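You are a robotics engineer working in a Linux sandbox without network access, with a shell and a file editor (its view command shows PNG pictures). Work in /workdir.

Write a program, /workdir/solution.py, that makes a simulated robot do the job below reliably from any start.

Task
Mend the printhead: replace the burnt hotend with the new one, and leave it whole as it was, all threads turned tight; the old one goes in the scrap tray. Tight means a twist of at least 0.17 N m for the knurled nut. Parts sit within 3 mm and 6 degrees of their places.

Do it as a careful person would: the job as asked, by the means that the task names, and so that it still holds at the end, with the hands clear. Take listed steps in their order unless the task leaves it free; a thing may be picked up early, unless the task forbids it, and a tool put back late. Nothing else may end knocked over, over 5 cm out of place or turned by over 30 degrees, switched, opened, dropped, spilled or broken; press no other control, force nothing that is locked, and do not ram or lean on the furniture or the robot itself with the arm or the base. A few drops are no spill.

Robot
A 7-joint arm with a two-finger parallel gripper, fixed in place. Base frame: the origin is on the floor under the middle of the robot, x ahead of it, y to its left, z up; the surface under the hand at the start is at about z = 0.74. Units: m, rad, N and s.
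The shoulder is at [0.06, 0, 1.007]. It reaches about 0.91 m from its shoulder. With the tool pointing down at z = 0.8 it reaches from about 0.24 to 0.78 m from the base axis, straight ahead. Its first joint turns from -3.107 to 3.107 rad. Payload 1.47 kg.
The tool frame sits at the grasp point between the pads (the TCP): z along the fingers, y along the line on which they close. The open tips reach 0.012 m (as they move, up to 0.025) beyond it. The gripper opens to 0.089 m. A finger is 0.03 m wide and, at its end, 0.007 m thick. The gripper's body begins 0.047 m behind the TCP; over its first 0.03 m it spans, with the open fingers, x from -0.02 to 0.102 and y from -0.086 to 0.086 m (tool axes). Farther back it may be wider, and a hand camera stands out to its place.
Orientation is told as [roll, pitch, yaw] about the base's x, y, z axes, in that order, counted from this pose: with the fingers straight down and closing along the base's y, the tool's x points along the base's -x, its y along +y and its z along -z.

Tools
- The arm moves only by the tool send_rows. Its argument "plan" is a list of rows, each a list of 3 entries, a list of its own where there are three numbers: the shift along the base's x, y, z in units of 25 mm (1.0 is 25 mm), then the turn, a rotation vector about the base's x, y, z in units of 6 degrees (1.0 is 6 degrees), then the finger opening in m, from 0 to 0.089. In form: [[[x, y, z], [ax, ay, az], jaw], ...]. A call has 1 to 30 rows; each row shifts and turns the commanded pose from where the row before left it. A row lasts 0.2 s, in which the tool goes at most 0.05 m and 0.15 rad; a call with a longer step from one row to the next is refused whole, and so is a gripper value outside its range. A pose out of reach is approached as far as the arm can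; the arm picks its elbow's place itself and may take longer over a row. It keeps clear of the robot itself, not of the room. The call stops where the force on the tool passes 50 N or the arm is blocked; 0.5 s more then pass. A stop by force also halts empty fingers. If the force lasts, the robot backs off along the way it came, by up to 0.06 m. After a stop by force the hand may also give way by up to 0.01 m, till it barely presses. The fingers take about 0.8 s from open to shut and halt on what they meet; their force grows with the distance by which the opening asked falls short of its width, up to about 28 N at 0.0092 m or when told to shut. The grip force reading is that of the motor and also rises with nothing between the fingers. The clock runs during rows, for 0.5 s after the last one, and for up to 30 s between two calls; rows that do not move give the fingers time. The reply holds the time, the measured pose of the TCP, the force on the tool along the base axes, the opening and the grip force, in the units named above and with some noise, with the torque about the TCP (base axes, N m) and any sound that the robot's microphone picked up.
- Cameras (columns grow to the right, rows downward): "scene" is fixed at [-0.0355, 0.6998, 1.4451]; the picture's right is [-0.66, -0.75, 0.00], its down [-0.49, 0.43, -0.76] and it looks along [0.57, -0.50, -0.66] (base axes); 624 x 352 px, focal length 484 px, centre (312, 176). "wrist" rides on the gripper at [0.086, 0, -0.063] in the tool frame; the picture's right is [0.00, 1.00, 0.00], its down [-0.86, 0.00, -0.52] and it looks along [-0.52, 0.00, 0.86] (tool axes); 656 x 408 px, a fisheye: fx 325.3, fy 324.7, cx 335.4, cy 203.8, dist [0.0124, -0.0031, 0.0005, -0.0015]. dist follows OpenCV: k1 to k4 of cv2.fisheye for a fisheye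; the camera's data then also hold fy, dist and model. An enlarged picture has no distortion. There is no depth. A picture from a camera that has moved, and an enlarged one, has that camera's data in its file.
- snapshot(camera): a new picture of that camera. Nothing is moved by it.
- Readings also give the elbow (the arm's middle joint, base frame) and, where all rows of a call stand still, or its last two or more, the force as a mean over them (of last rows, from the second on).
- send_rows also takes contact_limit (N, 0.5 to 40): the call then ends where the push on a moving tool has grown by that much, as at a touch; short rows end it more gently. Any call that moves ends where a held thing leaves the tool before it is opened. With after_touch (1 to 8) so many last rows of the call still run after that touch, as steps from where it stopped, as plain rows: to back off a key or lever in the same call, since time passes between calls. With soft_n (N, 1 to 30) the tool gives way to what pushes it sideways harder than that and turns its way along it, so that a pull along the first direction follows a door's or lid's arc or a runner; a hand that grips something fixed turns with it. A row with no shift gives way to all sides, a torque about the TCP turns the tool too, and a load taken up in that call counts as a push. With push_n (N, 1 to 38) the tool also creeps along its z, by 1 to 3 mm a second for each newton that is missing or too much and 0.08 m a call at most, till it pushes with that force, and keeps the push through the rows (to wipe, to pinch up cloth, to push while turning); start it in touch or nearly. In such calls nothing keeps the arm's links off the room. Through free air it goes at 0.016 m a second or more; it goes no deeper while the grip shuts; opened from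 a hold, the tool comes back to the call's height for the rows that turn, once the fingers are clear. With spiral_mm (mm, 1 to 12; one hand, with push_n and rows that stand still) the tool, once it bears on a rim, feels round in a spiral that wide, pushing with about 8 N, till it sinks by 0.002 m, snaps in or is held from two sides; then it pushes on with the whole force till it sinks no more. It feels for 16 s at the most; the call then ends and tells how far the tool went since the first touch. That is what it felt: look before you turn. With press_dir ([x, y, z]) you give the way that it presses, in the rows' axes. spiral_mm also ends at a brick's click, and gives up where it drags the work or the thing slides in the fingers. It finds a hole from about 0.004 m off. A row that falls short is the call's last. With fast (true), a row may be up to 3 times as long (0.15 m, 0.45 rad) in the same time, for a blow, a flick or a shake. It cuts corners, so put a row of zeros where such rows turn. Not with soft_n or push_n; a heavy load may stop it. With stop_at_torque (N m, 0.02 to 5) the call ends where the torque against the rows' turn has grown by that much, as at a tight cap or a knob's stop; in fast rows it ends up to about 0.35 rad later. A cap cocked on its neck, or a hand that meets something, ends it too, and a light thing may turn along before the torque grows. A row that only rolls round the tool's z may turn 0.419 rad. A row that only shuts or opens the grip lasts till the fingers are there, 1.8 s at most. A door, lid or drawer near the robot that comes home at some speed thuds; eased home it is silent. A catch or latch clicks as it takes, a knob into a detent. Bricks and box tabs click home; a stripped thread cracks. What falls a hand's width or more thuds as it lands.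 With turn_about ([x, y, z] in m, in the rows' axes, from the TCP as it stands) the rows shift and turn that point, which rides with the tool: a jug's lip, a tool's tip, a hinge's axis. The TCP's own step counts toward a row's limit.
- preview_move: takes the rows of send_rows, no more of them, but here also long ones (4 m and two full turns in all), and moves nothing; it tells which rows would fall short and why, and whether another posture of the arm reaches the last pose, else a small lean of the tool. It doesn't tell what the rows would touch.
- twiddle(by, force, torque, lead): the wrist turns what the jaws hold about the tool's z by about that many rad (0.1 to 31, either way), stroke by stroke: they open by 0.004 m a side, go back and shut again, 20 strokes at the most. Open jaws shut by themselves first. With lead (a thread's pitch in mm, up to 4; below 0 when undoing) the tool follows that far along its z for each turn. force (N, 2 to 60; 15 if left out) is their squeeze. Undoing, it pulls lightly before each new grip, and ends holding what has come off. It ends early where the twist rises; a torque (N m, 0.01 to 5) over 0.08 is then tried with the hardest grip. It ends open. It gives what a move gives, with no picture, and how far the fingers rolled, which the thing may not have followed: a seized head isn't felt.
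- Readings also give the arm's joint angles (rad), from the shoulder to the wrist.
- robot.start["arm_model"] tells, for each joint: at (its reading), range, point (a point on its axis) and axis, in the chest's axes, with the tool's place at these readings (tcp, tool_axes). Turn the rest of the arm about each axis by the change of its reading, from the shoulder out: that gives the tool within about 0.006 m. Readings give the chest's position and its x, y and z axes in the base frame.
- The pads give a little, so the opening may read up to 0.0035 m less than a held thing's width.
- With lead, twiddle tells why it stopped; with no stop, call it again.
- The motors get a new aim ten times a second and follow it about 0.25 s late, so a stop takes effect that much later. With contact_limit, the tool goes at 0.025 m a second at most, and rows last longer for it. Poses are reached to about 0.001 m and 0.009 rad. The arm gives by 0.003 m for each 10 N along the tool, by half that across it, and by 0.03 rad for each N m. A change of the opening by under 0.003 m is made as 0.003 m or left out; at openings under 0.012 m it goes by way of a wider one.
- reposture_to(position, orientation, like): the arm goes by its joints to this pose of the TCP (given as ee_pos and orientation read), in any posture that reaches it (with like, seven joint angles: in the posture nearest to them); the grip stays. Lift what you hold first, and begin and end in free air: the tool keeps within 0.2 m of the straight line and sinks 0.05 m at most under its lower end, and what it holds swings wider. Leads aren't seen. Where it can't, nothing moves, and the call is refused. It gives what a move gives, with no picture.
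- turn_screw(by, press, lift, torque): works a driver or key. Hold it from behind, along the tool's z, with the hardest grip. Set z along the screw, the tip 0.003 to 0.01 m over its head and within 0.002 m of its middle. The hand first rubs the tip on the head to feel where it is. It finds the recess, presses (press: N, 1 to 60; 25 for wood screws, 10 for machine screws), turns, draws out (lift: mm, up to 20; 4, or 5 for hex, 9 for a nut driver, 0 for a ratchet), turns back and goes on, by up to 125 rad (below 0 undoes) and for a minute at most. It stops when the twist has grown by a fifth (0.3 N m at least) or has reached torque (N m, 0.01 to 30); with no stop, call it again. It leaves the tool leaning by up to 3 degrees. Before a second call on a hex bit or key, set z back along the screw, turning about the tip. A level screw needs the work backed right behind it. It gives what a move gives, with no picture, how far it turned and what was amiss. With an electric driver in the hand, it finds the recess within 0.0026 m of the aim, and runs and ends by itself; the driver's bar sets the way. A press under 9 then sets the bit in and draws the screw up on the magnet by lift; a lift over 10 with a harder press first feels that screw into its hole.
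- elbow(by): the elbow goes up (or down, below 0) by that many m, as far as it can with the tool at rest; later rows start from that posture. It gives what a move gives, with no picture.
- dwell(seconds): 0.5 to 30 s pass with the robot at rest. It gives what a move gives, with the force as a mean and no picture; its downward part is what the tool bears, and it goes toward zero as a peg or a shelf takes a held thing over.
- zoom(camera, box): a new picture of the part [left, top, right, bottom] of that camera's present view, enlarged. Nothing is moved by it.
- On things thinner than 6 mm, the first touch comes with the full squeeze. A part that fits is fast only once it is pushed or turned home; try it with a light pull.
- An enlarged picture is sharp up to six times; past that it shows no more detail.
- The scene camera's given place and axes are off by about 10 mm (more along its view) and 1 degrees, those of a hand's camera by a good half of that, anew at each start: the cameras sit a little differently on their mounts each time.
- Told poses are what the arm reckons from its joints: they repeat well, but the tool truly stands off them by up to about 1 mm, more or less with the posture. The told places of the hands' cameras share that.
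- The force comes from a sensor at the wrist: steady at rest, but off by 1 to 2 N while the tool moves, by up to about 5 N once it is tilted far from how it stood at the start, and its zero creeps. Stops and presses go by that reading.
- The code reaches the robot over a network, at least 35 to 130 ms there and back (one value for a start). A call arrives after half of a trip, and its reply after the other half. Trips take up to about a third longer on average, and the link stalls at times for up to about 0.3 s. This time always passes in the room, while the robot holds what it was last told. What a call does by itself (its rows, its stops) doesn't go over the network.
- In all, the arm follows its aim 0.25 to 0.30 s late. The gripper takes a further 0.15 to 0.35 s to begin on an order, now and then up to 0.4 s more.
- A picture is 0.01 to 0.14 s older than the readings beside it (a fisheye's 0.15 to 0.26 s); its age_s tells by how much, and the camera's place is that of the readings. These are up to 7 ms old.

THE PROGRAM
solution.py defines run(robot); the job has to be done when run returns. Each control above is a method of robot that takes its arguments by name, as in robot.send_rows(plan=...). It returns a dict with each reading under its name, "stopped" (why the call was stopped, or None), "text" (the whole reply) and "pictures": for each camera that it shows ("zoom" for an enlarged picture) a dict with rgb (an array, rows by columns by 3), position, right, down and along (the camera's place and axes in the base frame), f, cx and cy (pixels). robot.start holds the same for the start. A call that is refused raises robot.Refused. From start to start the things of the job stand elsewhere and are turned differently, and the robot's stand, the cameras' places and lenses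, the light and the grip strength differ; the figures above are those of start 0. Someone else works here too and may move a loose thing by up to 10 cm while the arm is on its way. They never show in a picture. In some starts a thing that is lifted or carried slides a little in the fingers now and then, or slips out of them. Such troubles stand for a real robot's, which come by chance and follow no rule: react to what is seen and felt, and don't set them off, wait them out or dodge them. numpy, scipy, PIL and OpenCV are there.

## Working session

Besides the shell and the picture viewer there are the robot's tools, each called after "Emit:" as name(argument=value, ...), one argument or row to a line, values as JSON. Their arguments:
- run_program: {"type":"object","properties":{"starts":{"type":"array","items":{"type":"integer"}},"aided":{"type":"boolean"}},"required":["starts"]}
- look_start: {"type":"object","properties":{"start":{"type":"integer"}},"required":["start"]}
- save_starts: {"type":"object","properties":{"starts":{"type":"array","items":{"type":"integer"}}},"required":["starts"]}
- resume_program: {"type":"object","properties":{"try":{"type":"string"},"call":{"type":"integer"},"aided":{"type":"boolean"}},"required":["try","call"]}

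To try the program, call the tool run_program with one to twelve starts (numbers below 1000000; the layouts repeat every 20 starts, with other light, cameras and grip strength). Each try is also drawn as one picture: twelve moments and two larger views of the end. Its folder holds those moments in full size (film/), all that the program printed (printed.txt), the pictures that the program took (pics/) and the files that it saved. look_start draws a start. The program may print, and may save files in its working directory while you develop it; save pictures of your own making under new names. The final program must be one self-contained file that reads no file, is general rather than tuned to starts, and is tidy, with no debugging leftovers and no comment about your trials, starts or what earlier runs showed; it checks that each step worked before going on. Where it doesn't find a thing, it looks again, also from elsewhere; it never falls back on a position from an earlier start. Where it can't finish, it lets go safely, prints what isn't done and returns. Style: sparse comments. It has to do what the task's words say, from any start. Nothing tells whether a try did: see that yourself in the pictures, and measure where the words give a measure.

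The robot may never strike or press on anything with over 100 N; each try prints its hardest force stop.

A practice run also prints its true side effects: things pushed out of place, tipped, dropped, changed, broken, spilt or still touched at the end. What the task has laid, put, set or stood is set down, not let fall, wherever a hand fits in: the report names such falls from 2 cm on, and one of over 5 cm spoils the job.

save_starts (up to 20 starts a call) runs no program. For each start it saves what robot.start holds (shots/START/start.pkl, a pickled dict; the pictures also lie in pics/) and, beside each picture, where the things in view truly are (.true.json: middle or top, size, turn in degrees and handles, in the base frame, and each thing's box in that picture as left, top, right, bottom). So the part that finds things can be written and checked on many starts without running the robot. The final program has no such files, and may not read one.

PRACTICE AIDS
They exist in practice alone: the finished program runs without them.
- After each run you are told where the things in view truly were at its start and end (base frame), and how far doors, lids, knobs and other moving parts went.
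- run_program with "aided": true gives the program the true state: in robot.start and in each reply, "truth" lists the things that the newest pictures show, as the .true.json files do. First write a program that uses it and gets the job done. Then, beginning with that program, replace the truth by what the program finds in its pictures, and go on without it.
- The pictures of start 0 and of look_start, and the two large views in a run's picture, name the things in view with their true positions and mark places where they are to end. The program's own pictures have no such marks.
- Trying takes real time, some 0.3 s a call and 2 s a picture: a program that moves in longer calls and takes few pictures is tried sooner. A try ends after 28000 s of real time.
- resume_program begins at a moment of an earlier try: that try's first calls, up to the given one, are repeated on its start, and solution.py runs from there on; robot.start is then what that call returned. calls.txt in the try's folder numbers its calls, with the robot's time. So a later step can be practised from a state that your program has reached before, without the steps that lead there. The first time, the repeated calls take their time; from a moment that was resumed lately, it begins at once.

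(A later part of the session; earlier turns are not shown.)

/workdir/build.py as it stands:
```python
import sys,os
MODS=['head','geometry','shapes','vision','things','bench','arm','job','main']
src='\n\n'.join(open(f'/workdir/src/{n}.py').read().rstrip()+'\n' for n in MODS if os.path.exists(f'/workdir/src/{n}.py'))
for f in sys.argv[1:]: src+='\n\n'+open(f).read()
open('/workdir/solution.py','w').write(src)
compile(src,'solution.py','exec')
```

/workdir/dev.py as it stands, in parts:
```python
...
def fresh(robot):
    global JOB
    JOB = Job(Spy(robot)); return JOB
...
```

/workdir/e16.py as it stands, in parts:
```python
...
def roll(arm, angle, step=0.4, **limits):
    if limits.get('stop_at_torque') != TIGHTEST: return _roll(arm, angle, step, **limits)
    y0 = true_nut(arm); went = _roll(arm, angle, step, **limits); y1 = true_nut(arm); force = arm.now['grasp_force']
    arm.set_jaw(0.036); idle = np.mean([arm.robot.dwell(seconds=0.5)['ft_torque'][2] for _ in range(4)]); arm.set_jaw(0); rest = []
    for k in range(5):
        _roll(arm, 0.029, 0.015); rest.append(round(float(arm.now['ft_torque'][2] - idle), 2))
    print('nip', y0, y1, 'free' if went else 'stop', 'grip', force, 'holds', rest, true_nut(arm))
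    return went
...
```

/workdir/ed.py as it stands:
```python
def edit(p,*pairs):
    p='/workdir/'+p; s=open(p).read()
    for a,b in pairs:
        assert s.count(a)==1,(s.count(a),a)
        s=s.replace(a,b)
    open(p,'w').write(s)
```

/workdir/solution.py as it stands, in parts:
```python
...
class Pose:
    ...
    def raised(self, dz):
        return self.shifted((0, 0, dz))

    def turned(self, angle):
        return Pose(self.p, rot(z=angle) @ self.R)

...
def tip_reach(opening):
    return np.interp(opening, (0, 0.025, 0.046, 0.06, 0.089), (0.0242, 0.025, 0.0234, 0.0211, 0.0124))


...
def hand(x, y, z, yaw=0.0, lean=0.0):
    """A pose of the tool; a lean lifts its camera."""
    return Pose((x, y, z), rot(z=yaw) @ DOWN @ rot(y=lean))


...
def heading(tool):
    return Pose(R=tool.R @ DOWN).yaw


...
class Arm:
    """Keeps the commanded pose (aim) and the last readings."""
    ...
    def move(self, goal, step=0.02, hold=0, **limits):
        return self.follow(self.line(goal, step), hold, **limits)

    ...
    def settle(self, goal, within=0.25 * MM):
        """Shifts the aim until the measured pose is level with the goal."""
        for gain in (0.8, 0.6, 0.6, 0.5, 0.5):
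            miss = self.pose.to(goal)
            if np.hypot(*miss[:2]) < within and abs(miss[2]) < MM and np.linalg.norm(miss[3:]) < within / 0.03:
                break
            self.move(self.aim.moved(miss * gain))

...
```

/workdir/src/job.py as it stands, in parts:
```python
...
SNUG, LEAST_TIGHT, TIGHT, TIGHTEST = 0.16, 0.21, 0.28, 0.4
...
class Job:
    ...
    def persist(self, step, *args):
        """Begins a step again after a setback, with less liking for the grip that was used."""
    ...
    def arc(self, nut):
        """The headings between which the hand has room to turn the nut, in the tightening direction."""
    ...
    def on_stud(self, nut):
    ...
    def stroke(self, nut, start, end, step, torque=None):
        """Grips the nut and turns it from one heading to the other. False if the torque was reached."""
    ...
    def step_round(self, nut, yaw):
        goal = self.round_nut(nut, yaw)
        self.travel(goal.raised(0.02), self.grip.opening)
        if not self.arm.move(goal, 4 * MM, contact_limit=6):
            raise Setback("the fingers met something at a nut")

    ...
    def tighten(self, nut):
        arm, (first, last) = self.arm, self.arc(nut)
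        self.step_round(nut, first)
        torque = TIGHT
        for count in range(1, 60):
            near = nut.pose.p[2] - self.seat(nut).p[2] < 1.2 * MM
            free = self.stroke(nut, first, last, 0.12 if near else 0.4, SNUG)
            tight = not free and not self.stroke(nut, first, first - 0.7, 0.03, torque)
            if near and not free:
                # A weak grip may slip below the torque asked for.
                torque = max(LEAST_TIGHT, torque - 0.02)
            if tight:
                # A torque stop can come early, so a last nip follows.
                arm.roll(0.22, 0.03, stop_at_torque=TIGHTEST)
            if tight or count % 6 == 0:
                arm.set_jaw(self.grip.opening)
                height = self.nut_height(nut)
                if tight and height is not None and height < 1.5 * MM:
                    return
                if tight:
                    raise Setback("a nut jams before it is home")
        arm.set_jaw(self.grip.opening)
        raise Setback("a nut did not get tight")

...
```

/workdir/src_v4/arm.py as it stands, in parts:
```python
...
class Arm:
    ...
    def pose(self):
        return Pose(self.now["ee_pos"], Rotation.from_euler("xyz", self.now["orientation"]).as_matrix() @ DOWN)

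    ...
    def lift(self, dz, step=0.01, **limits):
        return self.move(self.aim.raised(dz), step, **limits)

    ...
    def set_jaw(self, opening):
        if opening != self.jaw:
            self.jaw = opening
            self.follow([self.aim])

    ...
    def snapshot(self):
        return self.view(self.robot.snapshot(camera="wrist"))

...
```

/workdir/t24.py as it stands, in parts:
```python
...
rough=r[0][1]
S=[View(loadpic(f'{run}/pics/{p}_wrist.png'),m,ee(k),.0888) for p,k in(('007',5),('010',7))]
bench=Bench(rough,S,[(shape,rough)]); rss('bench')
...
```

Emit:
run_program(
  starts=[1045,1051,159,160,161,162],
  aided=true,
)

```text
start 1045: the program ran to its end; ended at 1038 s after 729 calls; force stops 0; side effects: none; picture: runs/076_start1045/film.png
truly, at the start (base frame, m): new hotend middle [0.044, 0.571, 0.751], turned -159.0 degrees; purple clamp middle [0.244, 0.484, 0.774], turned -45.0 degrees; black fan middle [0.244, 0.484, 0.793], turned -45.0 degrees; grey fan cover middle [0.244, 0.484, 0.798], turned -45.0 degrees; knurled nut middle [0.221, 0.508, 0.813], turned -45.0 degrees; knurled nut middle [0.267, 0.461, 0.813], turned -45.0 degrees; burnt hotend middle [0.239, 0.479, 0.769], turned -45.0 degrees; scrap tray top [0.099, 0.691, 0.744], turned -41.0 degrees
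truly, at the end (base frame, m): new hotend middle [0.239, 0.48, 0.769], turned -45.0 degrees; purple clamp middle [0.243, 0.485, 0.774], turned -44.0 degrees; black fan middle [0.243, 0.484, 0.793], turned -45.0 degrees; grey fan cover middle [0.244, 0.485, 0.798], turned -45.0 degrees; knurled nut middle [0.221, 0.508, 0.813], turned -99.0 degrees; knurled nut middle [0.267, 0.461, 0.813], turned -92.0 degrees; burnt hotend middle [0.096, 0.69, 0.755], turned 34.0 degrees; scrap tray top [0.099, 0.691, 0.744], turned -41.0 degrees; leaflet middle [0.402, 0.639, 0.873], turned -46.0 degrees; scrap tray middle [0.099, 0.691, 0.753], turned -41.0 degrees
nip -82.0 -90.0 free grip 27.4 holds [0.2, 0.27, 0.26, 0.24, 0.21] -92.0
nip -98.0 -98.0 free grip 27.8 holds [0.12, 0.14, 0.14, 0.15, 0.14] -99.0
The hotend is replaced and both nuts are tight.

start 1051: the program ran to its end; ended at 1049 s after 773 calls; force stops 0; side effects: none; picture: runs/076_start1051/film.png
truly, at the start (base frame, m): new hotend middle [0.195, 0.355, 0.751], turned 51.0 degrees; purple clamp middle [0.209, 0.52, 0.774], turned -45.0 degrees; black fan middle [0.209, 0.52, 0.793], turned -45.0 degrees; grey fan cover middle [0.209, 0.52, 0.798], turned -45.0 degrees; knurled nut middle [0.185, 0.543, 0.813], turned -45.0 degrees; knurled nut middle [0.232, 0.496, 0.813], turned -45.0 degrees; burnt hotend middle [0.203, 0.514, 0.769], turned -45.0 degrees; scrap tray top [0.135, 0.762, 0.744], turned -26.0 degrees
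truly, at the end (base frame, m): new hotend middle [0.204, 0.515, 0.769], turned -45.0 degrees; purple clamp middle [0.209, 0.52, 0.774], turned -46.0 degrees; black fan middle [0.209, 0.52, 0.793], turned -45.0 degrees; grey fan cover middle [0.209, 0.519, 0.798], turned -45.0 degrees; knurled nut middle [0.185, 0.543, 0.813], turned -39.0 degrees; knurled nut middle [0.232, 0.496, 0.813], turned -134.0 degrees; burnt hotend middle [0.135, 0.769, 0.755], turned -26.0 degrees; scrap tray top [0.135, 0.762, 0.744], turned -26.0 degrees; leaflet middle [0.381, 0.574, 0.873], turned -39.0 degrees; scrap tray middle [0.135, 0.762, 0.753], turned -26.0 degrees
nip -131.0 -132.0 free grip 27.4 holds [0.27, 0.25, 0.27, 0.24, 0.25] -134.0
nip -35.0 -38.0 free grip 27.9 holds [0.17, 0.15, 0.15, 0.11, 0.12] -39.0
The hotend is replaced and both nuts are tight.

start 159: the program ran to its end; ended at 1096 s after 781 calls; force stops 0; side effects: none; picture: runs/076_start159/film.png
truly, at the start (base frame, m): new hotend middle [0.723, -0.216, 0.751], turned 95.0 degrees; purple clamp middle [0.665, 0.02, 0.774], turned -90.0 degrees; black fan middle [0.665, 0.02, 0.793], turned -90.0 degrees; grey fan cover middle [0.665, 0.02, 0.798], turned -90.0 degrees; knurled nut middle [0.665, 0.053, 0.813], turned -90.0 degrees; knurled nut middle [0.665, -0.013, 0.813], turned -90.0 degrees; burnt hotend middle [0.658, 0.02, 0.769], turned -90.0 degrees; scrap tray top [0.702, 0.256, 0.744], turned -74.0 degrees; scrap tray middle [0.702, 0.256, 0.753], turned -74.0 degrees
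truly, at the end (base frame, m): new hotend middle [0.657, 0.02, 0.769], turned -90.0 degrees; purple clamp middle [0.666, 0.02, 0.774], turned -90.0 degrees; black fan middle [0.666, 0.021, 0.793], turned -90.0 degrees; grey fan cover middle [0.665, 0.02, 0.798], turned -90.0 degrees; knurled nut middle [0.665, 0.053, 0.813], turned -127.0 degrees; knurled nut middle [0.665, -0.013, 0.813], turned -123.0 degrees; burnt hotend middle [0.699, 0.257, 0.755], turned 2.0 degrees; scrap tray top [0.702, 0.256, 0.744], turned -74.0 degrees; leaflet middle [0.882, 0.016, 0.873], turned -89.0 degrees; scrap tray middle [0.702, 0.256, 0.753], turned -74.0 degrees
nip -119.0 -122.0 free grip 27.2 holds [0.19, 0.16, 0.16, 0.18, 0.19] -123.0
nip -124.0 -125.0 free grip 27.8 holds [0.17, 0.12, 0.19, 0.18, 0.26] -127.0
The hotend is replaced and both nuts are tight.

start 160: the program ran to its end; ended at 1063 s after 759 calls; force stops 0; side effects: none; picture: runs/076_start160/film.png
truly, at the start (base frame, m): new hotend middle [0.482, 0.379, 0.751], turned 98.0 degrees; purple clamp middle [0.465, 0.27, 0.774], turned -90.0 degrees; black fan middle [0.465, 0.27, 0.793], turned -90.0 degrees; grey fan cover middle [0.465, 0.27, 0.798], turned -90.0 degrees; knurled nut middle [0.465, 0.303, 0.813], turned -90.0 degrees; knurled nut middle [0.465, 0.237, 0.813], turned -90.0 degrees; burnt hotend middle [0.458, 0.27, 0.769], turned -90.0 degrees; scrap tray top [0.453, 0.48, 0.744], turned -84.0 degrees
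truly, at the end (base frame, m): new hotend middle [0.458, 0.27, 0.769], turned -90.0 degrees; purple clamp middle [0.465, 0.27, 0.774], turned -89.0 degrees; black fan middle [0.465, 0.27, 0.793], turned -90.0 degrees; grey fan cover middle [0.465, 0.27, 0.798], turned -90.0 degrees; knurled nut middle [0.465, 0.303, 0.813], turned -159.0 degrees; knurled nut middle [0.465, 0.237, 0.813], turned -152.0 degrees; burnt hotend middle [0.456, 0.48, 0.755], turned -9.0 degrees; scrap tray top [0.453, 0.48, 0.744], turned -84.0 degrees; leaflet middle [0.691, 0.235, 0.873], turned -88.0 degrees; scrap tray middle [0.453, 0.48, 0.753], turned -84.0 degrees
nip -147.0 -151.0 free grip 27.6 holds [0.16, 0.16, 0.15, 0.14, 0.13] -152.0
nip -156.0 -159.0 free grip 27.9 holds [0.18, 0.15, 0.12, 0.14, 0.15] -159.0
The hotend is replaced and both nuts are tight.

start 161: the program ran to its end; ended at 1061 s after 733 calls; force stops 0; side effects: none; picture: runs/076_start161/film.png
truly, at the start (base frame, m): new hotend middle [0.427, 0.347, 0.751], turned -118.0 degrees; purple clamp middle [0.315, 0.484, 0.774], turned -45.0 degrees; black fan middle [0.315, 0.484, 0.793], turned -45.0 degrees; grey fan cover middle [0.315, 0.484, 0.798], turned -45.0 degrees; knurled nut middle [0.291, 0.508, 0.813], turned -45.0 degrees; knurled nut middle [0.338, 0.461, 0.813], turned -45.0 degrees; burnt hotend middle [0.309, 0.479, 0.769], turned -45.0 degrees; scrap tray top [0.201, 0.624, 0.744], turned -18.0 degrees; scrap tray middle [0.201, 0.624, 0.753], turned -18.0 degrees; orange filament spool middle [-0.11, 0.81, 0.816], turned -40.0 degrees
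truly, at the end (base frame, m): new hotend middle [0.309, 0.479, 0.769], turned -45.0 degrees; purple clamp middle [0.315, 0.485, 0.774], turned -45.0 degrees; black fan middle [0.315, 0.485, 0.793], turned -45.0 degrees; grey fan cover middle [0.315, 0.485, 0.798], turned -45.0 degrees; knurled nut middle [0.291, 0.508, 0.813], turned -97.0 degrees; knurled nut middle [0.338, 0.461, 0.813], turned -90.0 degrees; burnt hotend middle [0.199, 0.622, 0.755], turned 57.0 degrees; scrap tray top [0.201, 0.624, 0.744], turned -18.0 degrees; scrap tray middle [0.201, 0.624, 0.753], turned -18.0 degrees; leaflet middle [0.471, 0.66, 0.873], turned -46.0 degrees
nip -89.0 -90.0 free grip 27.8 holds [0.13, 0.12, 0.07, 0.1, 0.15] -90.0
nip -95.0 -96.0 free grip 27.5 holds [0.16, 0.12, 0.11, 0.12, 0.17] -97.0
The hotend is replaced and both nuts are tight.

start 162: the program ran to its end; ended at 1112 s after 754 calls; force stops 0; side effects: none; picture: runs/076_start162/film.png
truly, at the start (base frame, m): new hotend middle [0.365, 0.189, 0.751], turned -139.0 degrees; purple clamp middle [0.465, 0.22, 0.774], turned -90.0 degrees; black fan middle [0.465, 0.22, 0.793], turned -90.0 degrees; grey fan cover middle [0.465, 0.22, 0.798], turned -90.0 degrees; knurled nut middle [0.465, 0.253, 0.813], turned -90.0 degrees; knurled nut middle [0.465, 0.187, 0.813], turned -90.0 degrees; burnt hotend middle [0.458, 0.22, 0.769], turned -90.0 degrees; scrap tray top [0.412, 0.419, 0.744], turned -115.0 degrees; scrap tray middle [0.412, 0.419, 0.753], turned -115.0 degrees
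truly, at the end (base frame, m): new hotend middle [0.457, 0.22, 0.769], turned -90.0 degrees; purple clamp middle [0.465, 0.22, 0.774], turned -91.0 degrees; black fan middle [0.465, 0.221, 0.793], turned -91.0 degrees; grey fan cover middle [0.465, 0.22, 0.798], turned -90.0 degrees; knurled nut middle [0.465, 0.253, 0.813], turned -148.0 degrees; knurled nut middle [0.465, 0.187, 0.813], turned -146.0 degrees; burnt hotend middle [0.415, 0.418, 0.755], turned -40.0 degrees; scrap tray top [0.412, 0.419, 0.744], turned -115.0 degrees; leaflet middle [0.69, 0.23, 0.873], turned -87.0 degrees; scrap tray middle [0.412, 0.419, 0.753], turned -115.0 degrees
nip -144.0 -145.0 free grip 28.0 holds [0.17, 0.14, 0.12, 0.19, 0.19] -146.0
nip -144.0 -145.0 free grip 28.6 holds [0.14, 0.17, 0.13, 0.22, 0.17] -148.0
The hotend is replaced and both nuts are tight.
```

```bash
cd /workdir && cat > e17.py <<'E'
# the untouched nuts: true angle after slow turns to rising torque stops, then after turning until the fingers slip
def true_nut(arm):
    c = arm.pose.p
    for cam in ('wrist', 'scene'):
        n = [t for t in arm.robot.snapshot(camera=cam).get('truth') or [] if 'nut' in t['name'] and 'centre' in t and np.hypot(t['centre'][0] - c[0], t['centre'][1] - c[1]) < .01]
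        if n: return n[0]['yaw']
def run(robot):
    job = fresh(robot); job.persist(job.get_bearings); arm = job.arm
    for nut in job.nuts:
        job.on_stud(nut); first, last = job.arc(nut); job.step_round(nut, first); out = [true_nut(arm)]
        for tq in (0.14, 0.17, 0.2, 0.24, 0.28):
            free = job.stroke(nut, first, first - 0.7, 0.03, tq); out.append((tq, 'free' if free else 'stop', true_nut(arm)))
        arm.roll(0.22, 0.03, stop_at_torque=TIGHTEST); out.append(('nip', true_nut(arm)))
        arm.set_jaw(0.036); idle = np.mean([arm.robot.dwell(seconds=0.5)['ft_torque'][2] for _ in range(4)]); arm.set_jaw(0); rest = []
        for k in range(5):
            arm.roll(0.029, 0.015); rest.append(round(float(arm.now['ft_torque'][2] - idle), 2))
        print(*out, 'holds', rest, true_nut(arm)); arm.set_jaw(0.036); arm.lift(0.03)
E
python3 build.py dev.py e17.py
```

```text
(no output)
```

Emit:
run_program(
  starts=[161,160,1045],
  aided=true,
)

```text
start 161: the program ran to its end; ended at 195 s after 124 calls; force stops 0; side effects: none; picture: runs/077_start161/film.png
truly, at the start (base frame, m): new hotend middle [0.427, 0.347, 0.751], turned -118.0 degrees; purple clamp middle [0.315, 0.484, 0.774], turned -45.0 degrees; black fan middle [0.315, 0.484, 0.793], turned -45.0 degrees; grey fan cover middle [0.315, 0.484, 0.798], turned -45.0 degrees; knurled nut middle [0.291, 0.508, 0.813], turned -45.0 degrees; knurled nut middle [0.338, 0.461, 0.813], turned -45.0 degrees; burnt hotend middle [0.309, 0.479, 0.769], turned -45.0 degrees; scrap tray top [0.201, 0.624, 0.744], turned -18.0 degrees; scrap tray middle [0.201, 0.624, 0.753], turned -18.0 degrees; orange filament spool middle [-0.11, 0.81, 0.816], turned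 -40.0 degrees
truly, at the end (base frame, m): new hotend middle [0.427, 0.347, 0.751], turned -118.0 degrees; purple clamp middle [0.315, 0.484, 0.774], turned -45.0 degrees; black fan middle [0.315, 0.484, 0.793], turned -45.0 degrees; grey fan cover middle [0.315, 0.484, 0.798], turned -45.0 degrees; knurled nut middle [0.291, 0.508, 0.813], turned -71.0 degrees; knurled nut middle [0.338, 0.461, 0.813], turned -70.0 degrees; burnt hotend middle [0.309, 0.479, 0.769], turned -45.0 degrees; scrap tray top [0.201, 0.624, 0.744], turned -18.0 degrees; scrap tray middle [0.201, 0.624, 0.753], turned -18.0 degrees; leaflet middle [0.471, 0.66, 0.873], turned -46.0 degrees
-45.0 (0.14, 'stop', -54.0) (0.17, 'stop', -55.0) (0.2, 'stop', -61.0) (0.24, 'stop', -65.0) (0.28, 'free', -68.0) ('nip', -68.0) holds [0.2, 0.2, 0.22, 0.26, 0.23] -70.0
-45.0 (0.14, 'stop', -56.0) (0.17, 'stop', -56.0) (0.2, 'stop', -63.0) (0.24, 'free', -68.0) (0.28, 'free', -70.0) ('nip', -71.0) holds [0.18, 0.09, 0.13, 0.13, 0.15] -71.0

start 160: the program ran to its end; ended at 162 s after 119 calls; force stops 0; side effects: none; picture: runs/077_start160/film.png
truly, at the start (base frame, m): new hotend middle [0.482, 0.379, 0.751], turned 98.0 degrees; purple clamp middle [0.465, 0.27, 0.774], turned -90.0 degrees; black fan middle [0.465, 0.27, 0.793], turned -90.0 degrees; grey fan cover middle [0.465, 0.27, 0.798], turned -90.0 degrees; knurled nut middle [0.465, 0.303, 0.813], turned -90.0 degrees; knurled nut middle [0.465, 0.237, 0.813], turned -90.0 degrees; burnt hotend middle [0.458, 0.27, 0.769], turned -90.0 degrees; scrap tray top [0.453, 0.48, 0.744], turned -84.0 degrees
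truly, at the end (base frame, m): new hotend middle [0.482, 0.379, 0.751], turned 98.0 degrees; purple clamp middle [0.465, 0.27, 0.774], turned -90.0 degrees; grey fan cover middle [0.465, 0.27, 0.798], turned -90.0 degrees; knurled nut middle [0.465, 0.303, 0.813], turned -116.0 degrees; knurled nut middle [0.465, 0.237, 0.813], turned -113.0 degrees; burnt hotend middle [0.458, 0.27, 0.769], turned -90.0 degrees; scrap tray top [0.453, 0.48, 0.744], turned -84.0 degrees; scrap tray middle [0.453, 0.48, 0.753], turned -84.0 degrees; leaflet middle [0.691, 0.235, 0.873], turned -88.0 degrees
-90.0 (0.14, 'stop', -99.0) (0.17, 'stop', -100.0) (0.2, 'stop', -104.0) (0.24, 'stop', -108.0) (0.28, 'stop', -110.0) ('nip', -112.0) holds [0.15, 0.21, 0.14, 0.12, 0.13] -113.0
-90.0 (0.14, 'stop', -99.0) (0.17, 'stop', -104.0) (0.2, 'stop', -105.0) (0.24, 'stop', -106.0) (0.28, 'free', -114.0) ('nip', -114.0) holds [0.25, 0.22, 0.23, 0.29, 0.32] -116.0

start 1045: the program ran to its end; ended at 178 s after 126 calls; force stops 0; side effects: none; picture: runs/077_start1045/film.png
truly, at the start (base frame, m): new hotend middle [0.044, 0.571, 0.751], turned -159.0 degrees; purple clamp middle [0.244, 0.484, 0.774], turned -45.0 degrees; black fan middle [0.244, 0.484, 0.793], turned -45.0 degrees; grey fan cover middle [0.244, 0.484, 0.798], turned -45.0 degrees; knurled nut middle [0.221, 0.508, 0.813], turned -45.0 degrees; knurled nut middle [0.267, 0.461, 0.813], turned -45.0 degrees; burnt hotend middle [0.239, 0.479, 0.769], turned -45.0 degrees; scrap tray top [0.099, 0.691, 0.744], turned -41.0 degrees
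truly, at the end (base frame, m): new hotend middle [0.044, 0.571, 0.751], turned -159.0 degrees; purple clamp middle [0.244, 0.484, 0.774], turned -45.0 degrees; grey fan cover middle [0.244, 0.484, 0.798], turned -45.0 degrees; knurled nut middle [0.221, 0.508, 0.813], turned -71.0 degrees; knurled nut middle [0.267, 0.461, 0.813], turned -67.0 degrees; burnt hotend middle [0.239, 0.479, 0.769], turned -45.0 degrees; scrap tray top [0.099, 0.691, 0.744], turned -41.0 degrees; leaflet middle [0.402, 0.639, 0.873], turned -46.0 degrees; scrap tray middle [0.099, 0.691, 0.753], turned -41.0 degrees
-45.0 (0.14, 'stop', -54.0) (0.17, 'stop', -56.0) (0.2, 'stop', -56.0) (0.24, 'stop', -59.0) (0.28, 'stop', -60.0) ('nip', -66.0) holds [0.18, 0.19, 0.16, 0.11, 0.12] -67.0
-45.0 (0.14, 'stop', -56.0) (0.17, 'stop', -62.0) (0.2, 'free', -67.0) (0.24, 'stop', -67.0) (0.28, 'free', -69.0) ('nip', -70.0) holds [0.21, 0.17, 0.07, 0.12, 0.1] -71.0
```

```bash
cd /workdir && grep -hoiE "'[^']*(sound|crack|heard|microphone|thud|click)[^']*'" runs/076_*/log.txt runs/077_*/log.txt | sort | uniq -c; grep -h '!!' runs/076_*/log.txt | sort | uniq -c
python3 - <<'E'
from ed import edit
edit('src/job.py',
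 ("self.stroke(nut, first, first - 0.7, 0.03, torque)", "self.stroke(nut, first, first - 0.5, 0.03, torque)"),
 ("arm.roll(0.22, 0.03, stop_at_torque=TIGHTEST)", "arm.roll(0.35, 0.03, stop_at_torque=TIGHTEST)"))
E
python3 build.py && python3 -m py_compile solution.py && awk 'length>120{print FILENAME": "FNR}' solution.py; grep -nE "open\(|pickle|truth|imwrite|\.save|environ" solution.py; diff final_v4.py solution.py; cp solution.py final_v5.py; rm -rf src_v5; cp -r src src_v5; md5sum solution.py
```

```text
      1 !! Setback the left nut slipped out of the fingers
806a807,810
>     for grip in fan.grips:
>         # Held crosswise, the fan could only go in a quarter turn round.
>         if abs(grip.pose.R[1, 1]) < 0.5:
>             grip.use, grip.cost = "move", grip.cost + 40
1079c1083
< SNUG, TIGHT, LEAST_TIGHT = 0.16, 0.28, 0.21
---
> SNUG, LEAST_TIGHT, TIGHT, TIGHTEST = 0.16, 0.21, 0.28, 0.4
1730c1734
<             tight = not free and not self.stroke(nut, first, first - 0.7, 0.03, torque)
---
>             tight = not free and not self.stroke(nut, first, first - 0.5, 0.03, torque)
1733a1738,1740
>             if tight:
>                 # A torque stop can come early, so a last nip follows.
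>                 arm.roll(0.35, 0.03, stop_at_torque=TIGHTEST)
7dc7367bdee0e2781b371bcc01166115  solution.py
```

Emit:
run_program(
  starts=[1052,1053,1054,1055,1056,1057,1058,1059,1060,1061],
  aided=false,
)

```text
start 1052: the program ran to its end; ended at 1018 s after 703 calls; force stops 0; side effects: none; picture: runs/078_start1052/film.png
truly, at the start (base frame, m): new hotend middle [0.42, -0.341, 0.751], turned -25.0 degrees; purple clamp middle [0.414, -0.244, 0.774], turned -135.0 degrees; black fan middle [0.414, -0.244, 0.793], turned -135.0 degrees; grey fan cover middle [0.414, -0.244, 0.798], turned -135.0 degrees; knurled nut middle [0.437, -0.221, 0.813], turned -135.0 degrees; knurled nut middle [0.39, -0.267, 0.813], turned -135.0 degrees; burnt hotend middle [0.408, -0.239, 0.769], turned -135.0 degrees; scrap tray top [0.498, -0.034, 0.744], turned -158.0 degrees; leaflet middle [0.536, -0.438, 0.873], turned -135.0 degrees
truly, at the end (base frame, m): new hotend middle [0.409, -0.238, 0.769], turned -135.0 degrees; purple clamp middle [0.414, -0.244, 0.774], turned -135.0 degrees; black fan middle [0.414, -0.244, 0.793], turned -135.0 degrees; grey fan cover middle [0.414, -0.244, 0.798], turned -135.0 degrees; knurled nut middle [0.437, -0.221, 0.813], turned 172.0 degrees; knurled nut middle [0.39, -0.267, 0.813], turned 179.0 degrees; burnt hotend middle [0.5, -0.038, 0.755], turned -84.0 degrees; scrap tray top [0.498, -0.034, 0.744], turned -158.0 degrees; leaflet middle [0.536, -0.438, 0.873], turned -135.0 degrees; scrap tray middle [0.498, -0.034, 0.753], turned -158.0 degrees
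The hotend is replaced and both nuts are tight.

start 1053: the program ran to its end; ended at 990 s after 724 calls; force stops 0; side effects: none; picture: runs/078_start1053/film.png
truly, at the start (base frame, m): new hotend middle [0.573, 0.2, 0.751], turned 42.0 degrees; purple clamp middle [0.565, 0.07, 0.774], turned -90.0 degrees; black fan middle [0.565, 0.07, 0.793], turned -90.0 degrees; grey fan cover middle [0.565, 0.07, 0.798], turned -90.0 degrees; knurled nut middle [0.565, 0.103, 0.813], turned -90.0 degrees; knurled nut middle [0.565, 0.037, 0.813], turned -90.0 degrees; burnt hotend middle [0.558, 0.07, 0.769], turned -90.0 degrees; scrap tray top [0.58, 0.319, 0.744], turned -74.0 degrees; orange filament spool middle [0.495, 0.6, 0.816], turned -85.0 degrees; scrap tray middle [0.58, 0.319, 0.753], turned -74.0 degrees; blue rail middle [0.425, 0.692, 0.758], turned -92.0 degrees
truly, at the end (base frame, m): new hotend middle [0.558, 0.07, 0.769], turned -90.0 degrees; purple clamp middle [0.565, 0.069, 0.774], turned -90.0 degrees; black fan middle [0.565, 0.069, 0.793], turned -90.0 degrees; grey fan cover middle [0.566, 0.07, 0.798], turned -90.0 degrees; knurled nut middle [0.565, 0.103, 0.813], turned -137.0 degrees; knurled nut middle [0.565, 0.037, 0.813], turned -125.0 degrees; burnt hotend middle [0.581, 0.322, 0.755], turned -74.0 degrees; scrap tray top [0.58, 0.319, 0.744], turned -74.0 degrees; leaflet middle [0.789, 0.119, 0.873], turned -93.0 degrees; scrap tray middle [0.58, 0.319, 0.753], turned -74.0 degrees
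The hotend is replaced and both nuts are tight.

start 1054: the program ran to its end; ended at 1079 s after 753 calls; force stops 0; side effects: none; picture: runs/078_start1054/film.png
truly, at the start (base frame, m): new hotend middle [0.374, 0.16, 0.751], turned -177.0 degrees; purple clamp middle [0.465, 0.27, 0.774], turned -90.0 degrees; black fan middle [0.465, 0.27, 0.793], turned -90.0 degrees; grey fan cover middle [0.465, 0.27, 0.798], turned -90.0 degrees; knurled nut middle [0.465, 0.303, 0.813], turned -90.0 degrees; knurled nut middle [0.465, 0.237, 0.813], turned -90.0 degrees; burnt hotend middle [0.458, 0.27, 0.769], turned -90.0 degrees; scrap tray top [0.409, 0.51, 0.744], turned -98.0 degrees; scrap tray middle [0.409, 0.51, 0.753], turned -98.0 degrees
truly, at the end (base frame, m): new hotend middle [0.457, 0.27, 0.769], turned -89.0 degrees; purple clamp middle [0.465, 0.27, 0.774], turned -90.0 degrees; black fan middle [0.465, 0.271, 0.793], turned -90.0 degrees; grey fan cover middle [0.465, 0.27, 0.798], turned -90.0 degrees; knurled nut middle [0.465, 0.303, 0.813], turned -161.0 degrees; knurled nut middle [0.465, 0.237, 0.813], turned 10.0 degrees; burnt hotend middle [0.404, 0.512, 0.755], turned -23.0 degrees; scrap tray top [0.409, 0.51, 0.744], turned -98.0 degrees; leaflet middle [0.672, 0.211, 0.873], turned -89.0 degrees; scrap tray middle [0.409, 0.51, 0.753], turned -98.0 degrees
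The hotend is replaced and both nuts are tight.

start 1055: the program ran to its end; ended at 1262 s after 858 calls; force stops 0; side effects: none; picture: runs/078_start1055/film.png
truly, at the start (base frame, m): new hotend middle [0.556, -0.091, 0.751], turned -39.0 degrees; purple clamp middle [0.465, 0.17, 0.774], turned -90.0 degrees; black fan middle [0.465, 0.17, 0.793], turned -90.0 degrees; grey fan cover middle [0.465, 0.17, 0.798], turned -90.0 degrees; knurled nut middle [0.465, 0.203, 0.813], turned -90.0 degrees; knurled nut middle [0.465, 0.137, 0.813], turned -90.0 degrees; burnt hotend middle [0.458, 0.17, 0.769], turned -90.0 degrees; scrap tray top [0.388, 0.381, 0.744], turned -82.0 degrees
truly, at the end (base frame, m): new hotend middle [0.458, 0.169, 0.769], turned -90.0 degrees; purple clamp middle [0.466, 0.17, 0.774], turned -90.0 degrees; black fan middle [0.466, 0.17, 0.793], turned -90.0 degrees; grey fan cover middle [0.465, 0.169, 0.798], turned -90.0 degrees; knurled nut middle [0.465, 0.203, 0.813], turned -147.0 degrees; knurled nut middle [0.465, 0.137, 0.813], turned -140.0 degrees; burnt hotend middle [0.384, 0.382, 0.755], turned -7.0 degrees; scrap tray top [0.388, 0.381, 0.744], turned -82.0 degrees; leaflet middle [0.672, 0.183, 0.873], turned -89.0 degrees; scrap tray middle [0.388, 0.381, 0.753], turned -82.0 degrees
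The hotend is replaced and both nuts are tight.

start 1056: the program ran to its end; ended at 1019 s after 693 calls; force stops 0; side effects: none; picture: runs/078_start1056/film.png
truly, at the start (base frame, m): new hotend middle [0.158, 0.462, 0.751], turned -91.0 degrees; purple clamp middle [0.244, 0.555, 0.774], turned -45.0 degrees; black fan middle [0.244, 0.555, 0.793], turned -45.0 degrees; grey fan cover middle [0.244, 0.555, 0.798], turned -45.0 degrees; knurled nut middle [0.221, 0.578, 0.813], turned -45.0 degrees; knurled nut middle [0.267, 0.532, 0.813], turned -45.0 degrees; burnt hotend middle [0.239, 0.55, 0.769], turned -45.0 degrees; scrap tray top [0.108, 0.644, 0.744], turned -73.0 degrees; scrap tray middle [0.108, 0.644, 0.753], turned -73.0 degrees
truly, at the end (base frame, m): new hotend middle [0.238, 0.55, 0.769], turned -45.0 degrees; purple clamp middle [0.245, 0.555, 0.774], turned -45.0 degrees; black fan middle [0.245, 0.556, 0.793], turned -45.0 degrees; grey fan cover middle [0.244, 0.556, 0.798], turned -45.0 degrees; knurled nut middle [0.221, 0.578, 0.813], turned -103.0 degrees; knurled nut middle [0.267, 0.532, 0.813], turned -94.0 degrees; burnt hotend middle [0.11, 0.644, 0.755], turned 2.0 degrees; scrap tray top [0.108, 0.644, 0.744], turned -73.0 degrees; leaflet middle [0.382, 0.719, 0.873], turned -45.0 degrees; scrap tray middle [0.108, 0.644, 0.753], turned -73.0 degrees
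The hotend is replaced and both nuts are tight.

start 1057: the program ran to its end; ended at 1033 s after 716 calls; force stops 0; side effects: none; picture: runs/078_start1057/film.png
truly, at the start (base frame, m): new hotend middle [0.397, 0.086, 0.751], turned -123.0 degrees; purple clamp middle [0.515, 0.12, 0.774], turned -90.0 degrees; black fan middle [0.515, 0.12, 0.793], turned -90.0 degrees; grey fan cover middle [0.515, 0.12, 0.798], turned -90.0 degrees; knurled nut middle [0.515, 0.153, 0.813], turned -90.0 degrees; knurled nut middle [0.515, 0.087, 0.813], turned -90.0 degrees; burnt hotend middle [0.508, 0.12, 0.769], turned -90.0 degrees; scrap tray top [0.582, 0.378, 0.744], turned -103.0 degrees; leaflet middle [0.701, 0.0, 0.873], turned -78.0 degrees; scrap tray middle [0.582, 0.378, 0.753], turned -103.0 degrees
truly, at the end (base frame, m): new hotend middle [0.508, 0.12, 0.769], turned -90.0 degrees; purple clamp middle [0.515, 0.12, 0.774], turned -90.0 degrees; black fan middle [0.515, 0.121, 0.793], turned -90.0 degrees; grey fan cover middle [0.515, 0.12, 0.798], turned -90.0 degrees; knurled nut middle [0.515, 0.153, 0.813], turned -140.0 degrees; knurled nut middle [0.515, 0.087, 0.813], turned 14.0 degrees; burnt hotend middle [0.577, 0.383, 0.755], turned -27.0 degrees; scrap tray top [0.582, 0.378, 0.744], turned -103.0 degrees; leaflet middle [0.701, 0.0, 0.873], turned -78.0 degrees; scrap tray middle [0.582, 0.378, 0.753], turned -103.0 degrees
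The hotend is replaced and both nuts are tight.

start 1058: the program ran to its end; ended at 1094 s after 745 calls; force stops 0; side effects: none; picture: runs/078_start1058/film.png
truly, at the start (base frame, m): new hotend middle [0.623, 0.131, 0.751], turned -78.0 degrees; purple clamp middle [0.598, 0.272, 0.774], turned -45.0 degrees; black fan middle [0.598, 0.272, 0.793], turned -45.0 degrees; grey fan cover middle [0.598, 0.272, 0.798], turned -45.0 degrees; knurled nut middle [0.574, 0.296, 0.813], turned -45.0 degrees; knurled nut middle [0.621, 0.249, 0.813], turned -45.0 degrees; burnt hotend middle [0.592, 0.267, 0.769], turned -45.0 degrees; scrap tray top [0.393, 0.401, 0.744], turned -48.0 degrees
truly, at the end (base frame, m): new hotend middle [0.593, 0.267, 0.769], turned -45.0 degrees; purple clamp middle [0.598, 0.272, 0.774], turned -45.0 degrees; black fan middle [0.598, 0.272, 0.793], turned -45.0 degrees; grey fan cover middle [0.597, 0.273, 0.798], turned -45.0 degrees; knurled nut middle [0.574, 0.296, 0.813], turned -61.0 degrees; knurled nut middle [0.621, 0.249, 0.813], turned -52.0 degrees; burnt hotend middle [0.396, 0.403, 0.755], turned 27.0 degrees; scrap tray top [0.393, 0.401, 0.744], turned -48.0 degrees; leaflet middle [0.754, 0.439, 0.873], turned -44.0 degrees; scrap tray middle [0.393, 0.401, 0.753], turned -48.0 degrees
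The hotend is replaced and both nuts are tight.

start 1059: the program ran to its end; ended at 1191 s after 805 calls; force stops 0; side effects: none; picture: runs/078_start1059/film.png
truly, at the start (base frame, m): new hotend middle [0.723, -0.216, 0.751], turned 95.0 degrees; purple clamp middle [0.665, 0.02, 0.774], turned -90.0 degrees; black fan middle [0.665, 0.02, 0.793], turned -90.0 degrees; grey fan cover middle [0.665, 0.02, 0.798], turned -90.0 degrees; knurled nut middle [0.665, 0.053, 0.813], turned -90.0 degrees; knurled nut middle [0.665, -0.013, 0.813], turned -90.0 degrees; burnt hotend middle [0.658, 0.02, 0.769], turned -90.0 degrees; scrap tray top [0.702, 0.256, 0.744], turned -74.0 degrees
truly, at the end (base frame, m): new hotend middle [0.658, 0.02, 0.769], turned -90.0 degrees; purple clamp middle [0.665, 0.02, 0.774], turned -90.0 degrees; black fan middle [0.666, 0.02, 0.793], turned -90.0 degrees; grey fan cover middle [0.665, 0.02, 0.798], turned -90.0 degrees; knurled nut middle [0.665, 0.053, 0.813], turned -129.0 degrees; knurled nut middle [0.665, -0.013, 0.813], turned -123.0 degrees; burnt hotend middle [0.7, 0.257, 0.755], turned 1.0 degrees; scrap tray top [0.702, 0.256, 0.744], turned -74.0 degrees; leaflet middle [0.882, 0.016, 0.873], turned -89.0 degrees; scrap tray middle [0.702, 0.256, 0.753], turned -74.0 degrees
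The hotend is replaced and both nuts are tight.

start 1060: the program ran to its end; ended at 1069 s after 712 calls; force stops 0; side effects: none; picture: runs/078_start1060/film.png
truly, at the start (base frame, m): new hotend middle [0.482, 0.379, 0.751], turned 98.0 degrees; purple clamp middle [0.465, 0.27, 0.774], turned -90.0 degrees; black fan middle [0.465, 0.27, 0.793], turned -90.0 degrees; grey fan cover middle [0.465, 0.27, 0.798], turned -90.0 degrees; knurled nut middle [0.465, 0.303, 0.813], turned -90.0 degrees; knurled nut middle [0.465, 0.237, 0.813], turned -90.0 degrees; burnt hotend middle [0.458, 0.27, 0.769], turned -90.0 degrees; scrap tray top [0.453, 0.48, 0.744], turned -84.0 degrees; leaflet middle [0.691, 0.235, 0.873], turned -88.0 degrees; scrap tray middle [0.453, 0.48, 0.753], turned -84.0 degrees
truly, at the end (base frame, m): new hotend middle [0.458, 0.27, 0.769], turned -90.0 degrees; purple clamp middle [0.465, 0.27, 0.774], turned -91.0 degrees; black fan middle [0.465, 0.27, 0.793], turned -91.0 degrees; grey fan cover middle [0.465, 0.27, 0.798], turned -90.0 degrees; knurled nut middle [0.465, 0.303, 0.813], turned -156.0 degrees; knurled nut middle [0.465, 0.237, 0.813], turned -149.0 degrees; burnt hotend middle [0.457, 0.48, 0.755], turned -10.0 degrees; scrap tray top [0.453, 0.48, 0.744], turned -84.0 degrees; leaflet middle [0.691, 0.235, 0.873], turned -88.0 degrees; scrap tray middle [0.453, 0.48, 0.753], turned -84.0 degrees
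The hotend is replaced and both nuts are tight.

start 1061: the program ran to its end; ended at 1041 s after 699 calls; force stops 0; side effects: none; picture: runs/078_start1061/film.png
truly, at the start (base frame, m): new hotend middle [0.427, 0.347, 0.751], turned -118.0 degrees; purple clamp middle [0.315, 0.484, 0.774], turned -45.0 degrees; black fan middle [0.315, 0.484, 0.793], turned -45.0 degrees; grey fan cover middle [0.315, 0.484, 0.798], turned -45.0 degrees; knurled nut middle [0.291, 0.508, 0.813], turned -45.0 degrees; knurled nut middle [0.338, 0.461, 0.813], turned -45.0 degrees; burnt hotend middle [0.309, 0.479, 0.769], turned -45.0 degrees; scrap tray top [0.201, 0.624, 0.744], turned -18.0 degrees; leaflet middle [0.471, 0.66, 0.873], turned -46.0 degrees
truly, at the end (base frame, m): new hotend middle [0.31, 0.479, 0.769], turned -44.0 degrees; purple clamp middle [0.314, 0.484, 0.774], turned -45.0 degrees; black fan middle [0.313, 0.485, 0.793], turned -45.0 degrees; grey fan cover middle [0.314, 0.484, 0.798], turned -45.0 degrees; knurled nut middle [0.291, 0.508, 0.813], turned -93.0 degrees; knurled nut middle [0.338, 0.461, 0.813], turned -87.0 degrees; burnt hotend middle [0.198, 0.622, 0.755], turned 57.0 degrees; scrap tray top [0.201, 0.624, 0.744], turned -18.0 degrees; scrap tray middle [0.201, 0.624, 0.753], turned -18.0 degrees; leaflet middle [0.471, 0.66, 0.873], turned -46.0 degrees
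The hotend is replaced and both nuts are tight.
```

```bash
cd /workdir
for s in 1052 1053 1054 1055 1056 1057 1058 1059 1060 1061; do echo -n "$s: "; ls runs/078_start$s/pics | grep png | sed 's/_zoom.png/z/; s/_wrist.png/W/; s/_scene.png/S/' | tr '\n' ' ' | sed 's/[0-9]//g; s/ //g'; echo; done
cat > e18.py <<'E'
# how far each fitted nut can still be turned before the fingers slip, then the angle of the 0.17 stop after loosening
def run(robot):
    a = Arm.__new__(Arm); a.robot, a.now = robot, robot.start; a.aim = a.pose; a.jaw = 0.036
    def nuts(cam='wrist'): return [t for t in robot.snapshot(camera=cam).get('truth') or [] if 'nut' in t['name'] and 'centre' in t]
    def angle(c):
        for cam in ('wrist', 'scene'):
            n = [t for t in nuts(cam) if np.hypot(t['centre'][0] - c[0], t['centre'][1] - c[1]) < .01]
            if n: return n[0]['yaw']
    yaw = heading(a.aim) + 0.3
    for c in [t['centre'][:2] for t in nuts()]:
        g = hand(*c, 0.806 + 0.004 + tip_reach(0.025), yaw)
        def regrip(turn=0):
            a.set_jaw(0.036); a.move(g.turned(turn)); a.settle(g.turned(turn)); idle = a.now['ft_torque'][2]; a.set_jaw(0); return idle
        a.jaw = 0.036
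        a.move(g.raised(0.04), 0.01, contact_limit=8); a.move(g, 0.004, contact_limit=6)
        regrip(); out = ['left at', angle(c)]; a.roll(0.4, 0.03); out += ['at slip', angle(c)]
        for _ in range(2):
            regrip(-0.6); a.roll(-0.6, 0.03); loose = angle(c)
            idle = regrip(); went = a.roll(0.75, 0.03, stop_at_torque=max(0.1, 0.17 + idle - a.now['ft_torque'][2]))
            out += ['| loosened', loose, '0.17', 'free' if went else 'stop', angle(c)]
            regrip(); a.roll(0.5, 0.03)
        print(c, *out)
        a.set_jaw(0.036); a.lift(0.04)
E
python3 build.py e18.py
```

```text
1052: SWWWWzzzzzzzzWzzzzWzzzWzzzWzzzWzzzzzzzzzzzzzzzzzzzzzzzzzzzzzzzzzzzzz
1053: SWWWWzzzzzzzzWzzzzWzzzWzzzWzzzWzzzzzzzzzzzzzzzzzzzzzzzzzzzzzzzzzzzzzzzzz
1054: SWWWWzzzzzzzzWzzzzWzzzWzzzWzzzWzzzzzzzzzzzzzzzzzzzzzzzzzWzzzzzWzzWzzzzzzzzzzzzzz
1055: SWWWWzzzzzzzzWzzzzWzzzWzzzWzzzWzzzzzzzzzzzzzzzzzzzzzzzzzzzzzzzzzzzzzzzzzzzzzzzzzzzzzzzzzz
1056: SWWWWzzzzzzzzWzzzzWzzWzzzWzzzWzzzzzzzzzzzzzzzzzzzzzzzzzzzzzzzzzzzzz
1057: SWWWWzzzzzzzzWzzzzWzzzWzzzWzzzWzzzzzzzzzzzzzzzzzzzzzzzzzzzzzzzzzzzzz
1058: SWWWWzzzzzzzzWzzzzWzzzWzzzWzzzWzzzzzzzzWzzzzzzzzzzzzzzzzzzzzzzzzzzzzzzzzzzzzzz
1059: SWWWWzzzzzzzzWzzzzWzzzWzzzWzzWzzzzzWzzzzzzzzWzzzzWzzzzzzzzzzzzzzzzzzzzzzzzzzzzzzzzzz
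1060: SWWWWzzzzzzzzWzzzzWzzzWzzzWzzzWzzzzzzzzzzzzzzzzzzzzzzzzzzzzzzzzzzzzz
1061: SWWWWzzzzzzzzWzzzzWzzzWzzzWzzzWzzzzzzzzzzzzWzzzzzzzzzzzzzzzzzzzzzzzzzzzz
```

Emit:
resume_program(
  try="078_start1058",
  call=745,
  aided=true,
)

```text
start 1058: the program ran to its end; ended at 1262 s after 127 calls; force stops 0; side effects: none; picture: runs/079_start1058/film.png
truly, at the start (base frame, m): new hotend middle [0.623, 0.131, 0.751], turned -78.0 degrees; purple clamp middle [0.598, 0.272, 0.774], turned -45.0 degrees; black fan middle [0.598, 0.272, 0.793], turned -45.0 degrees; grey fan cover middle [0.598, 0.272, 0.798], turned -45.0 degrees; knurled nut middle [0.574, 0.296, 0.813], turned -45.0 degrees; knurled nut middle [0.621, 0.249, 0.813], turned -45.0 degrees; burnt hotend middle [0.592, 0.267, 0.769], turned -45.0 degrees; scrap tray top [0.393, 0.401, 0.744], turned -48.0 degrees
truly, at the end (base frame, m): new hotend middle [0.593, 0.267, 0.769], turned -45.0 degrees; purple clamp middle [0.598, 0.272, 0.774], turned -45.0 degrees; black fan middle [0.598, 0.272, 0.793], turned -45.0 degrees; grey fan cover middle [0.597, 0.273, 0.798], turned -45.0 degrees; knurled nut middle [0.574, 0.296, 0.813], turned -62.0 degrees; knurled nut middle [0.621, 0.249, 0.813], turned -53.0 degrees; burnt hotend middle [0.396, 0.403, 0.755], turned 27.0 degrees; scrap tray top [0.393, 0.401, 0.744], turned -48.0 degrees; leaflet middle [0.754, 0.439, 0.873], turned -44.0 degrees; scrap tray middle [0.393, 0.401, 0.753], turned -48.0 degrees
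[0.574, 0.296] left at -61.0 at slip -62.0 | loosened -48.0 0.17 stop -51.0 | loosened -47.0 0.17 stop -51.0
[0.621, 0.249] left at -52.0 at slip -53.0 | loosened -21.0 0.17 stop -42.0 | loosened -22.0 0.17 stop -44.0
```

Emit:
resume_program(
  try="078_start1054",
  call=753,
  aided=true,
)

```text
start 1054: the program ran to its end; ended at 1241 s after 119 calls; force stops 0; side effects: none; picture: runs/080_start1054/film.png
truly, at the start (base frame, m): new hotend middle [0.374, 0.16, 0.751], turned -177.0 degrees; purple clamp middle [0.465, 0.27, 0.774], turned -90.0 degrees; black fan middle [0.465, 0.27, 0.793], turned -90.0 degrees; grey fan cover middle [0.465, 0.27, 0.798], turned -90.0 degrees; knurled nut middle [0.465, 0.303, 0.813], turned -90.0 degrees; knurled nut middle [0.465, 0.237, 0.813], turned -90.0 degrees; burnt hotend middle [0.458, 0.27, 0.769], turned -90.0 degrees; scrap tray top [0.409, 0.51, 0.744], turned -98.0 degrees; scrap tray middle [0.409, 0.51, 0.753], turned -98.0 degrees
truly, at the end (base frame, m): new hotend middle [0.457, 0.27, 0.769], turned -89.0 degrees; purple clamp middle [0.465, 0.27, 0.774], turned -90.0 degrees; black fan middle [0.465, 0.271, 0.793], turned -90.0 degrees; grey fan cover middle [0.465, 0.27, 0.798], turned -90.0 degrees; knurled nut middle [0.465, 0.303, 0.813], turned -158.0 degrees; knurled nut middle [0.465, 0.237, 0.813], turned 9.0 degrees; burnt hotend middle [0.404, 0.512, 0.755], turned -23.0 degrees; scrap tray top [0.409, 0.51, 0.744], turned -98.0 degrees; leaflet middle [0.672, 0.211, 0.873], turned -89.0 degrees; scrap tray middle [0.409, 0.51, 0.753], turned -98.0 degrees
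[0.465, 0.303] left at -161.0 at slip -161.0 | loosened -143.0 0.17 stop -148.0 | loosened -124.0 0.17 stop -147.0
[0.465, 0.237] left at 10.0 at slip 9.0 | loosened 37.0 0.17 stop 20.0 | loosened 36.0 0.17 stop 19.0
```

Emit:
resume_program(
  try="078_start1057",
  call=716,
  aided=true,
)

```text
start 1057: the program ran to its end; ended at 1186 s after 105 calls; force stops 0; side effects: none; picture: runs/081_start1057/film.png
truly, at the start (base frame, m): new hotend middle [0.397, 0.086, 0.751], turned -123.0 degrees; purple clamp middle [0.515, 0.12, 0.774], turned -90.0 degrees; black fan middle [0.515, 0.12, 0.793], turned -90.0 degrees; grey fan cover middle [0.515, 0.12, 0.798], turned -90.0 degrees; knurled nut middle [0.515, 0.153, 0.813], turned -90.0 degrees; knurled nut middle [0.515, 0.087, 0.813], turned -90.0 degrees; burnt hotend middle [0.508, 0.12, 0.769], turned -90.0 degrees; scrap tray top [0.582, 0.378, 0.744], turned -103.0 degrees; leaflet middle [0.701, 0.0, 0.873], turned -78.0 degrees; scrap tray middle [0.582, 0.378, 0.753], turned -103.0 degrees
truly, at the end (base frame, m): new hotend middle [0.508, 0.12, 0.769], turned -90.0 degrees; purple clamp middle [0.515, 0.12, 0.774], turned -90.0 degrees; black fan middle [0.515, 0.121, 0.793], turned -90.0 degrees; grey fan cover middle [0.515, 0.12, 0.798], turned -90.0 degrees; knurled nut middle [0.515, 0.153, 0.813], turned -139.0 degrees; knurled nut middle [0.515, 0.087, 0.813], turned 14.0 degrees; burnt hotend middle [0.577, 0.383, 0.755], turned -27.0 degrees; scrap tray top [0.582, 0.378, 0.744], turned -103.0 degrees; leaflet middle [0.701, 0.0, 0.873], turned -78.0 degrees; scrap tray middle [0.582, 0.378, 0.753], turned -103.0 degrees
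[0.515, 0.153] left at -140.0 at slip -141.0 | loosened -107.0 0.17 stop -126.0 | loosened -105.0 0.17 stop -131.0
[0.515, 0.087] left at 14.0 at slip 12.0 | loosened 32.0 0.17 stop 24.0 | loosened 33.0 0.17 stop 24.0
```

```bash
cd /workdir && cp final_v5.py solution.py && md5sum solution.py runs/078_start1052/solution.py
```

```text
7dc7367bdee0e2781b371bcc01166115  solution.py
7dc7367bdee0e2781b371bcc01166115  runs/078_start1052/solution.py
```

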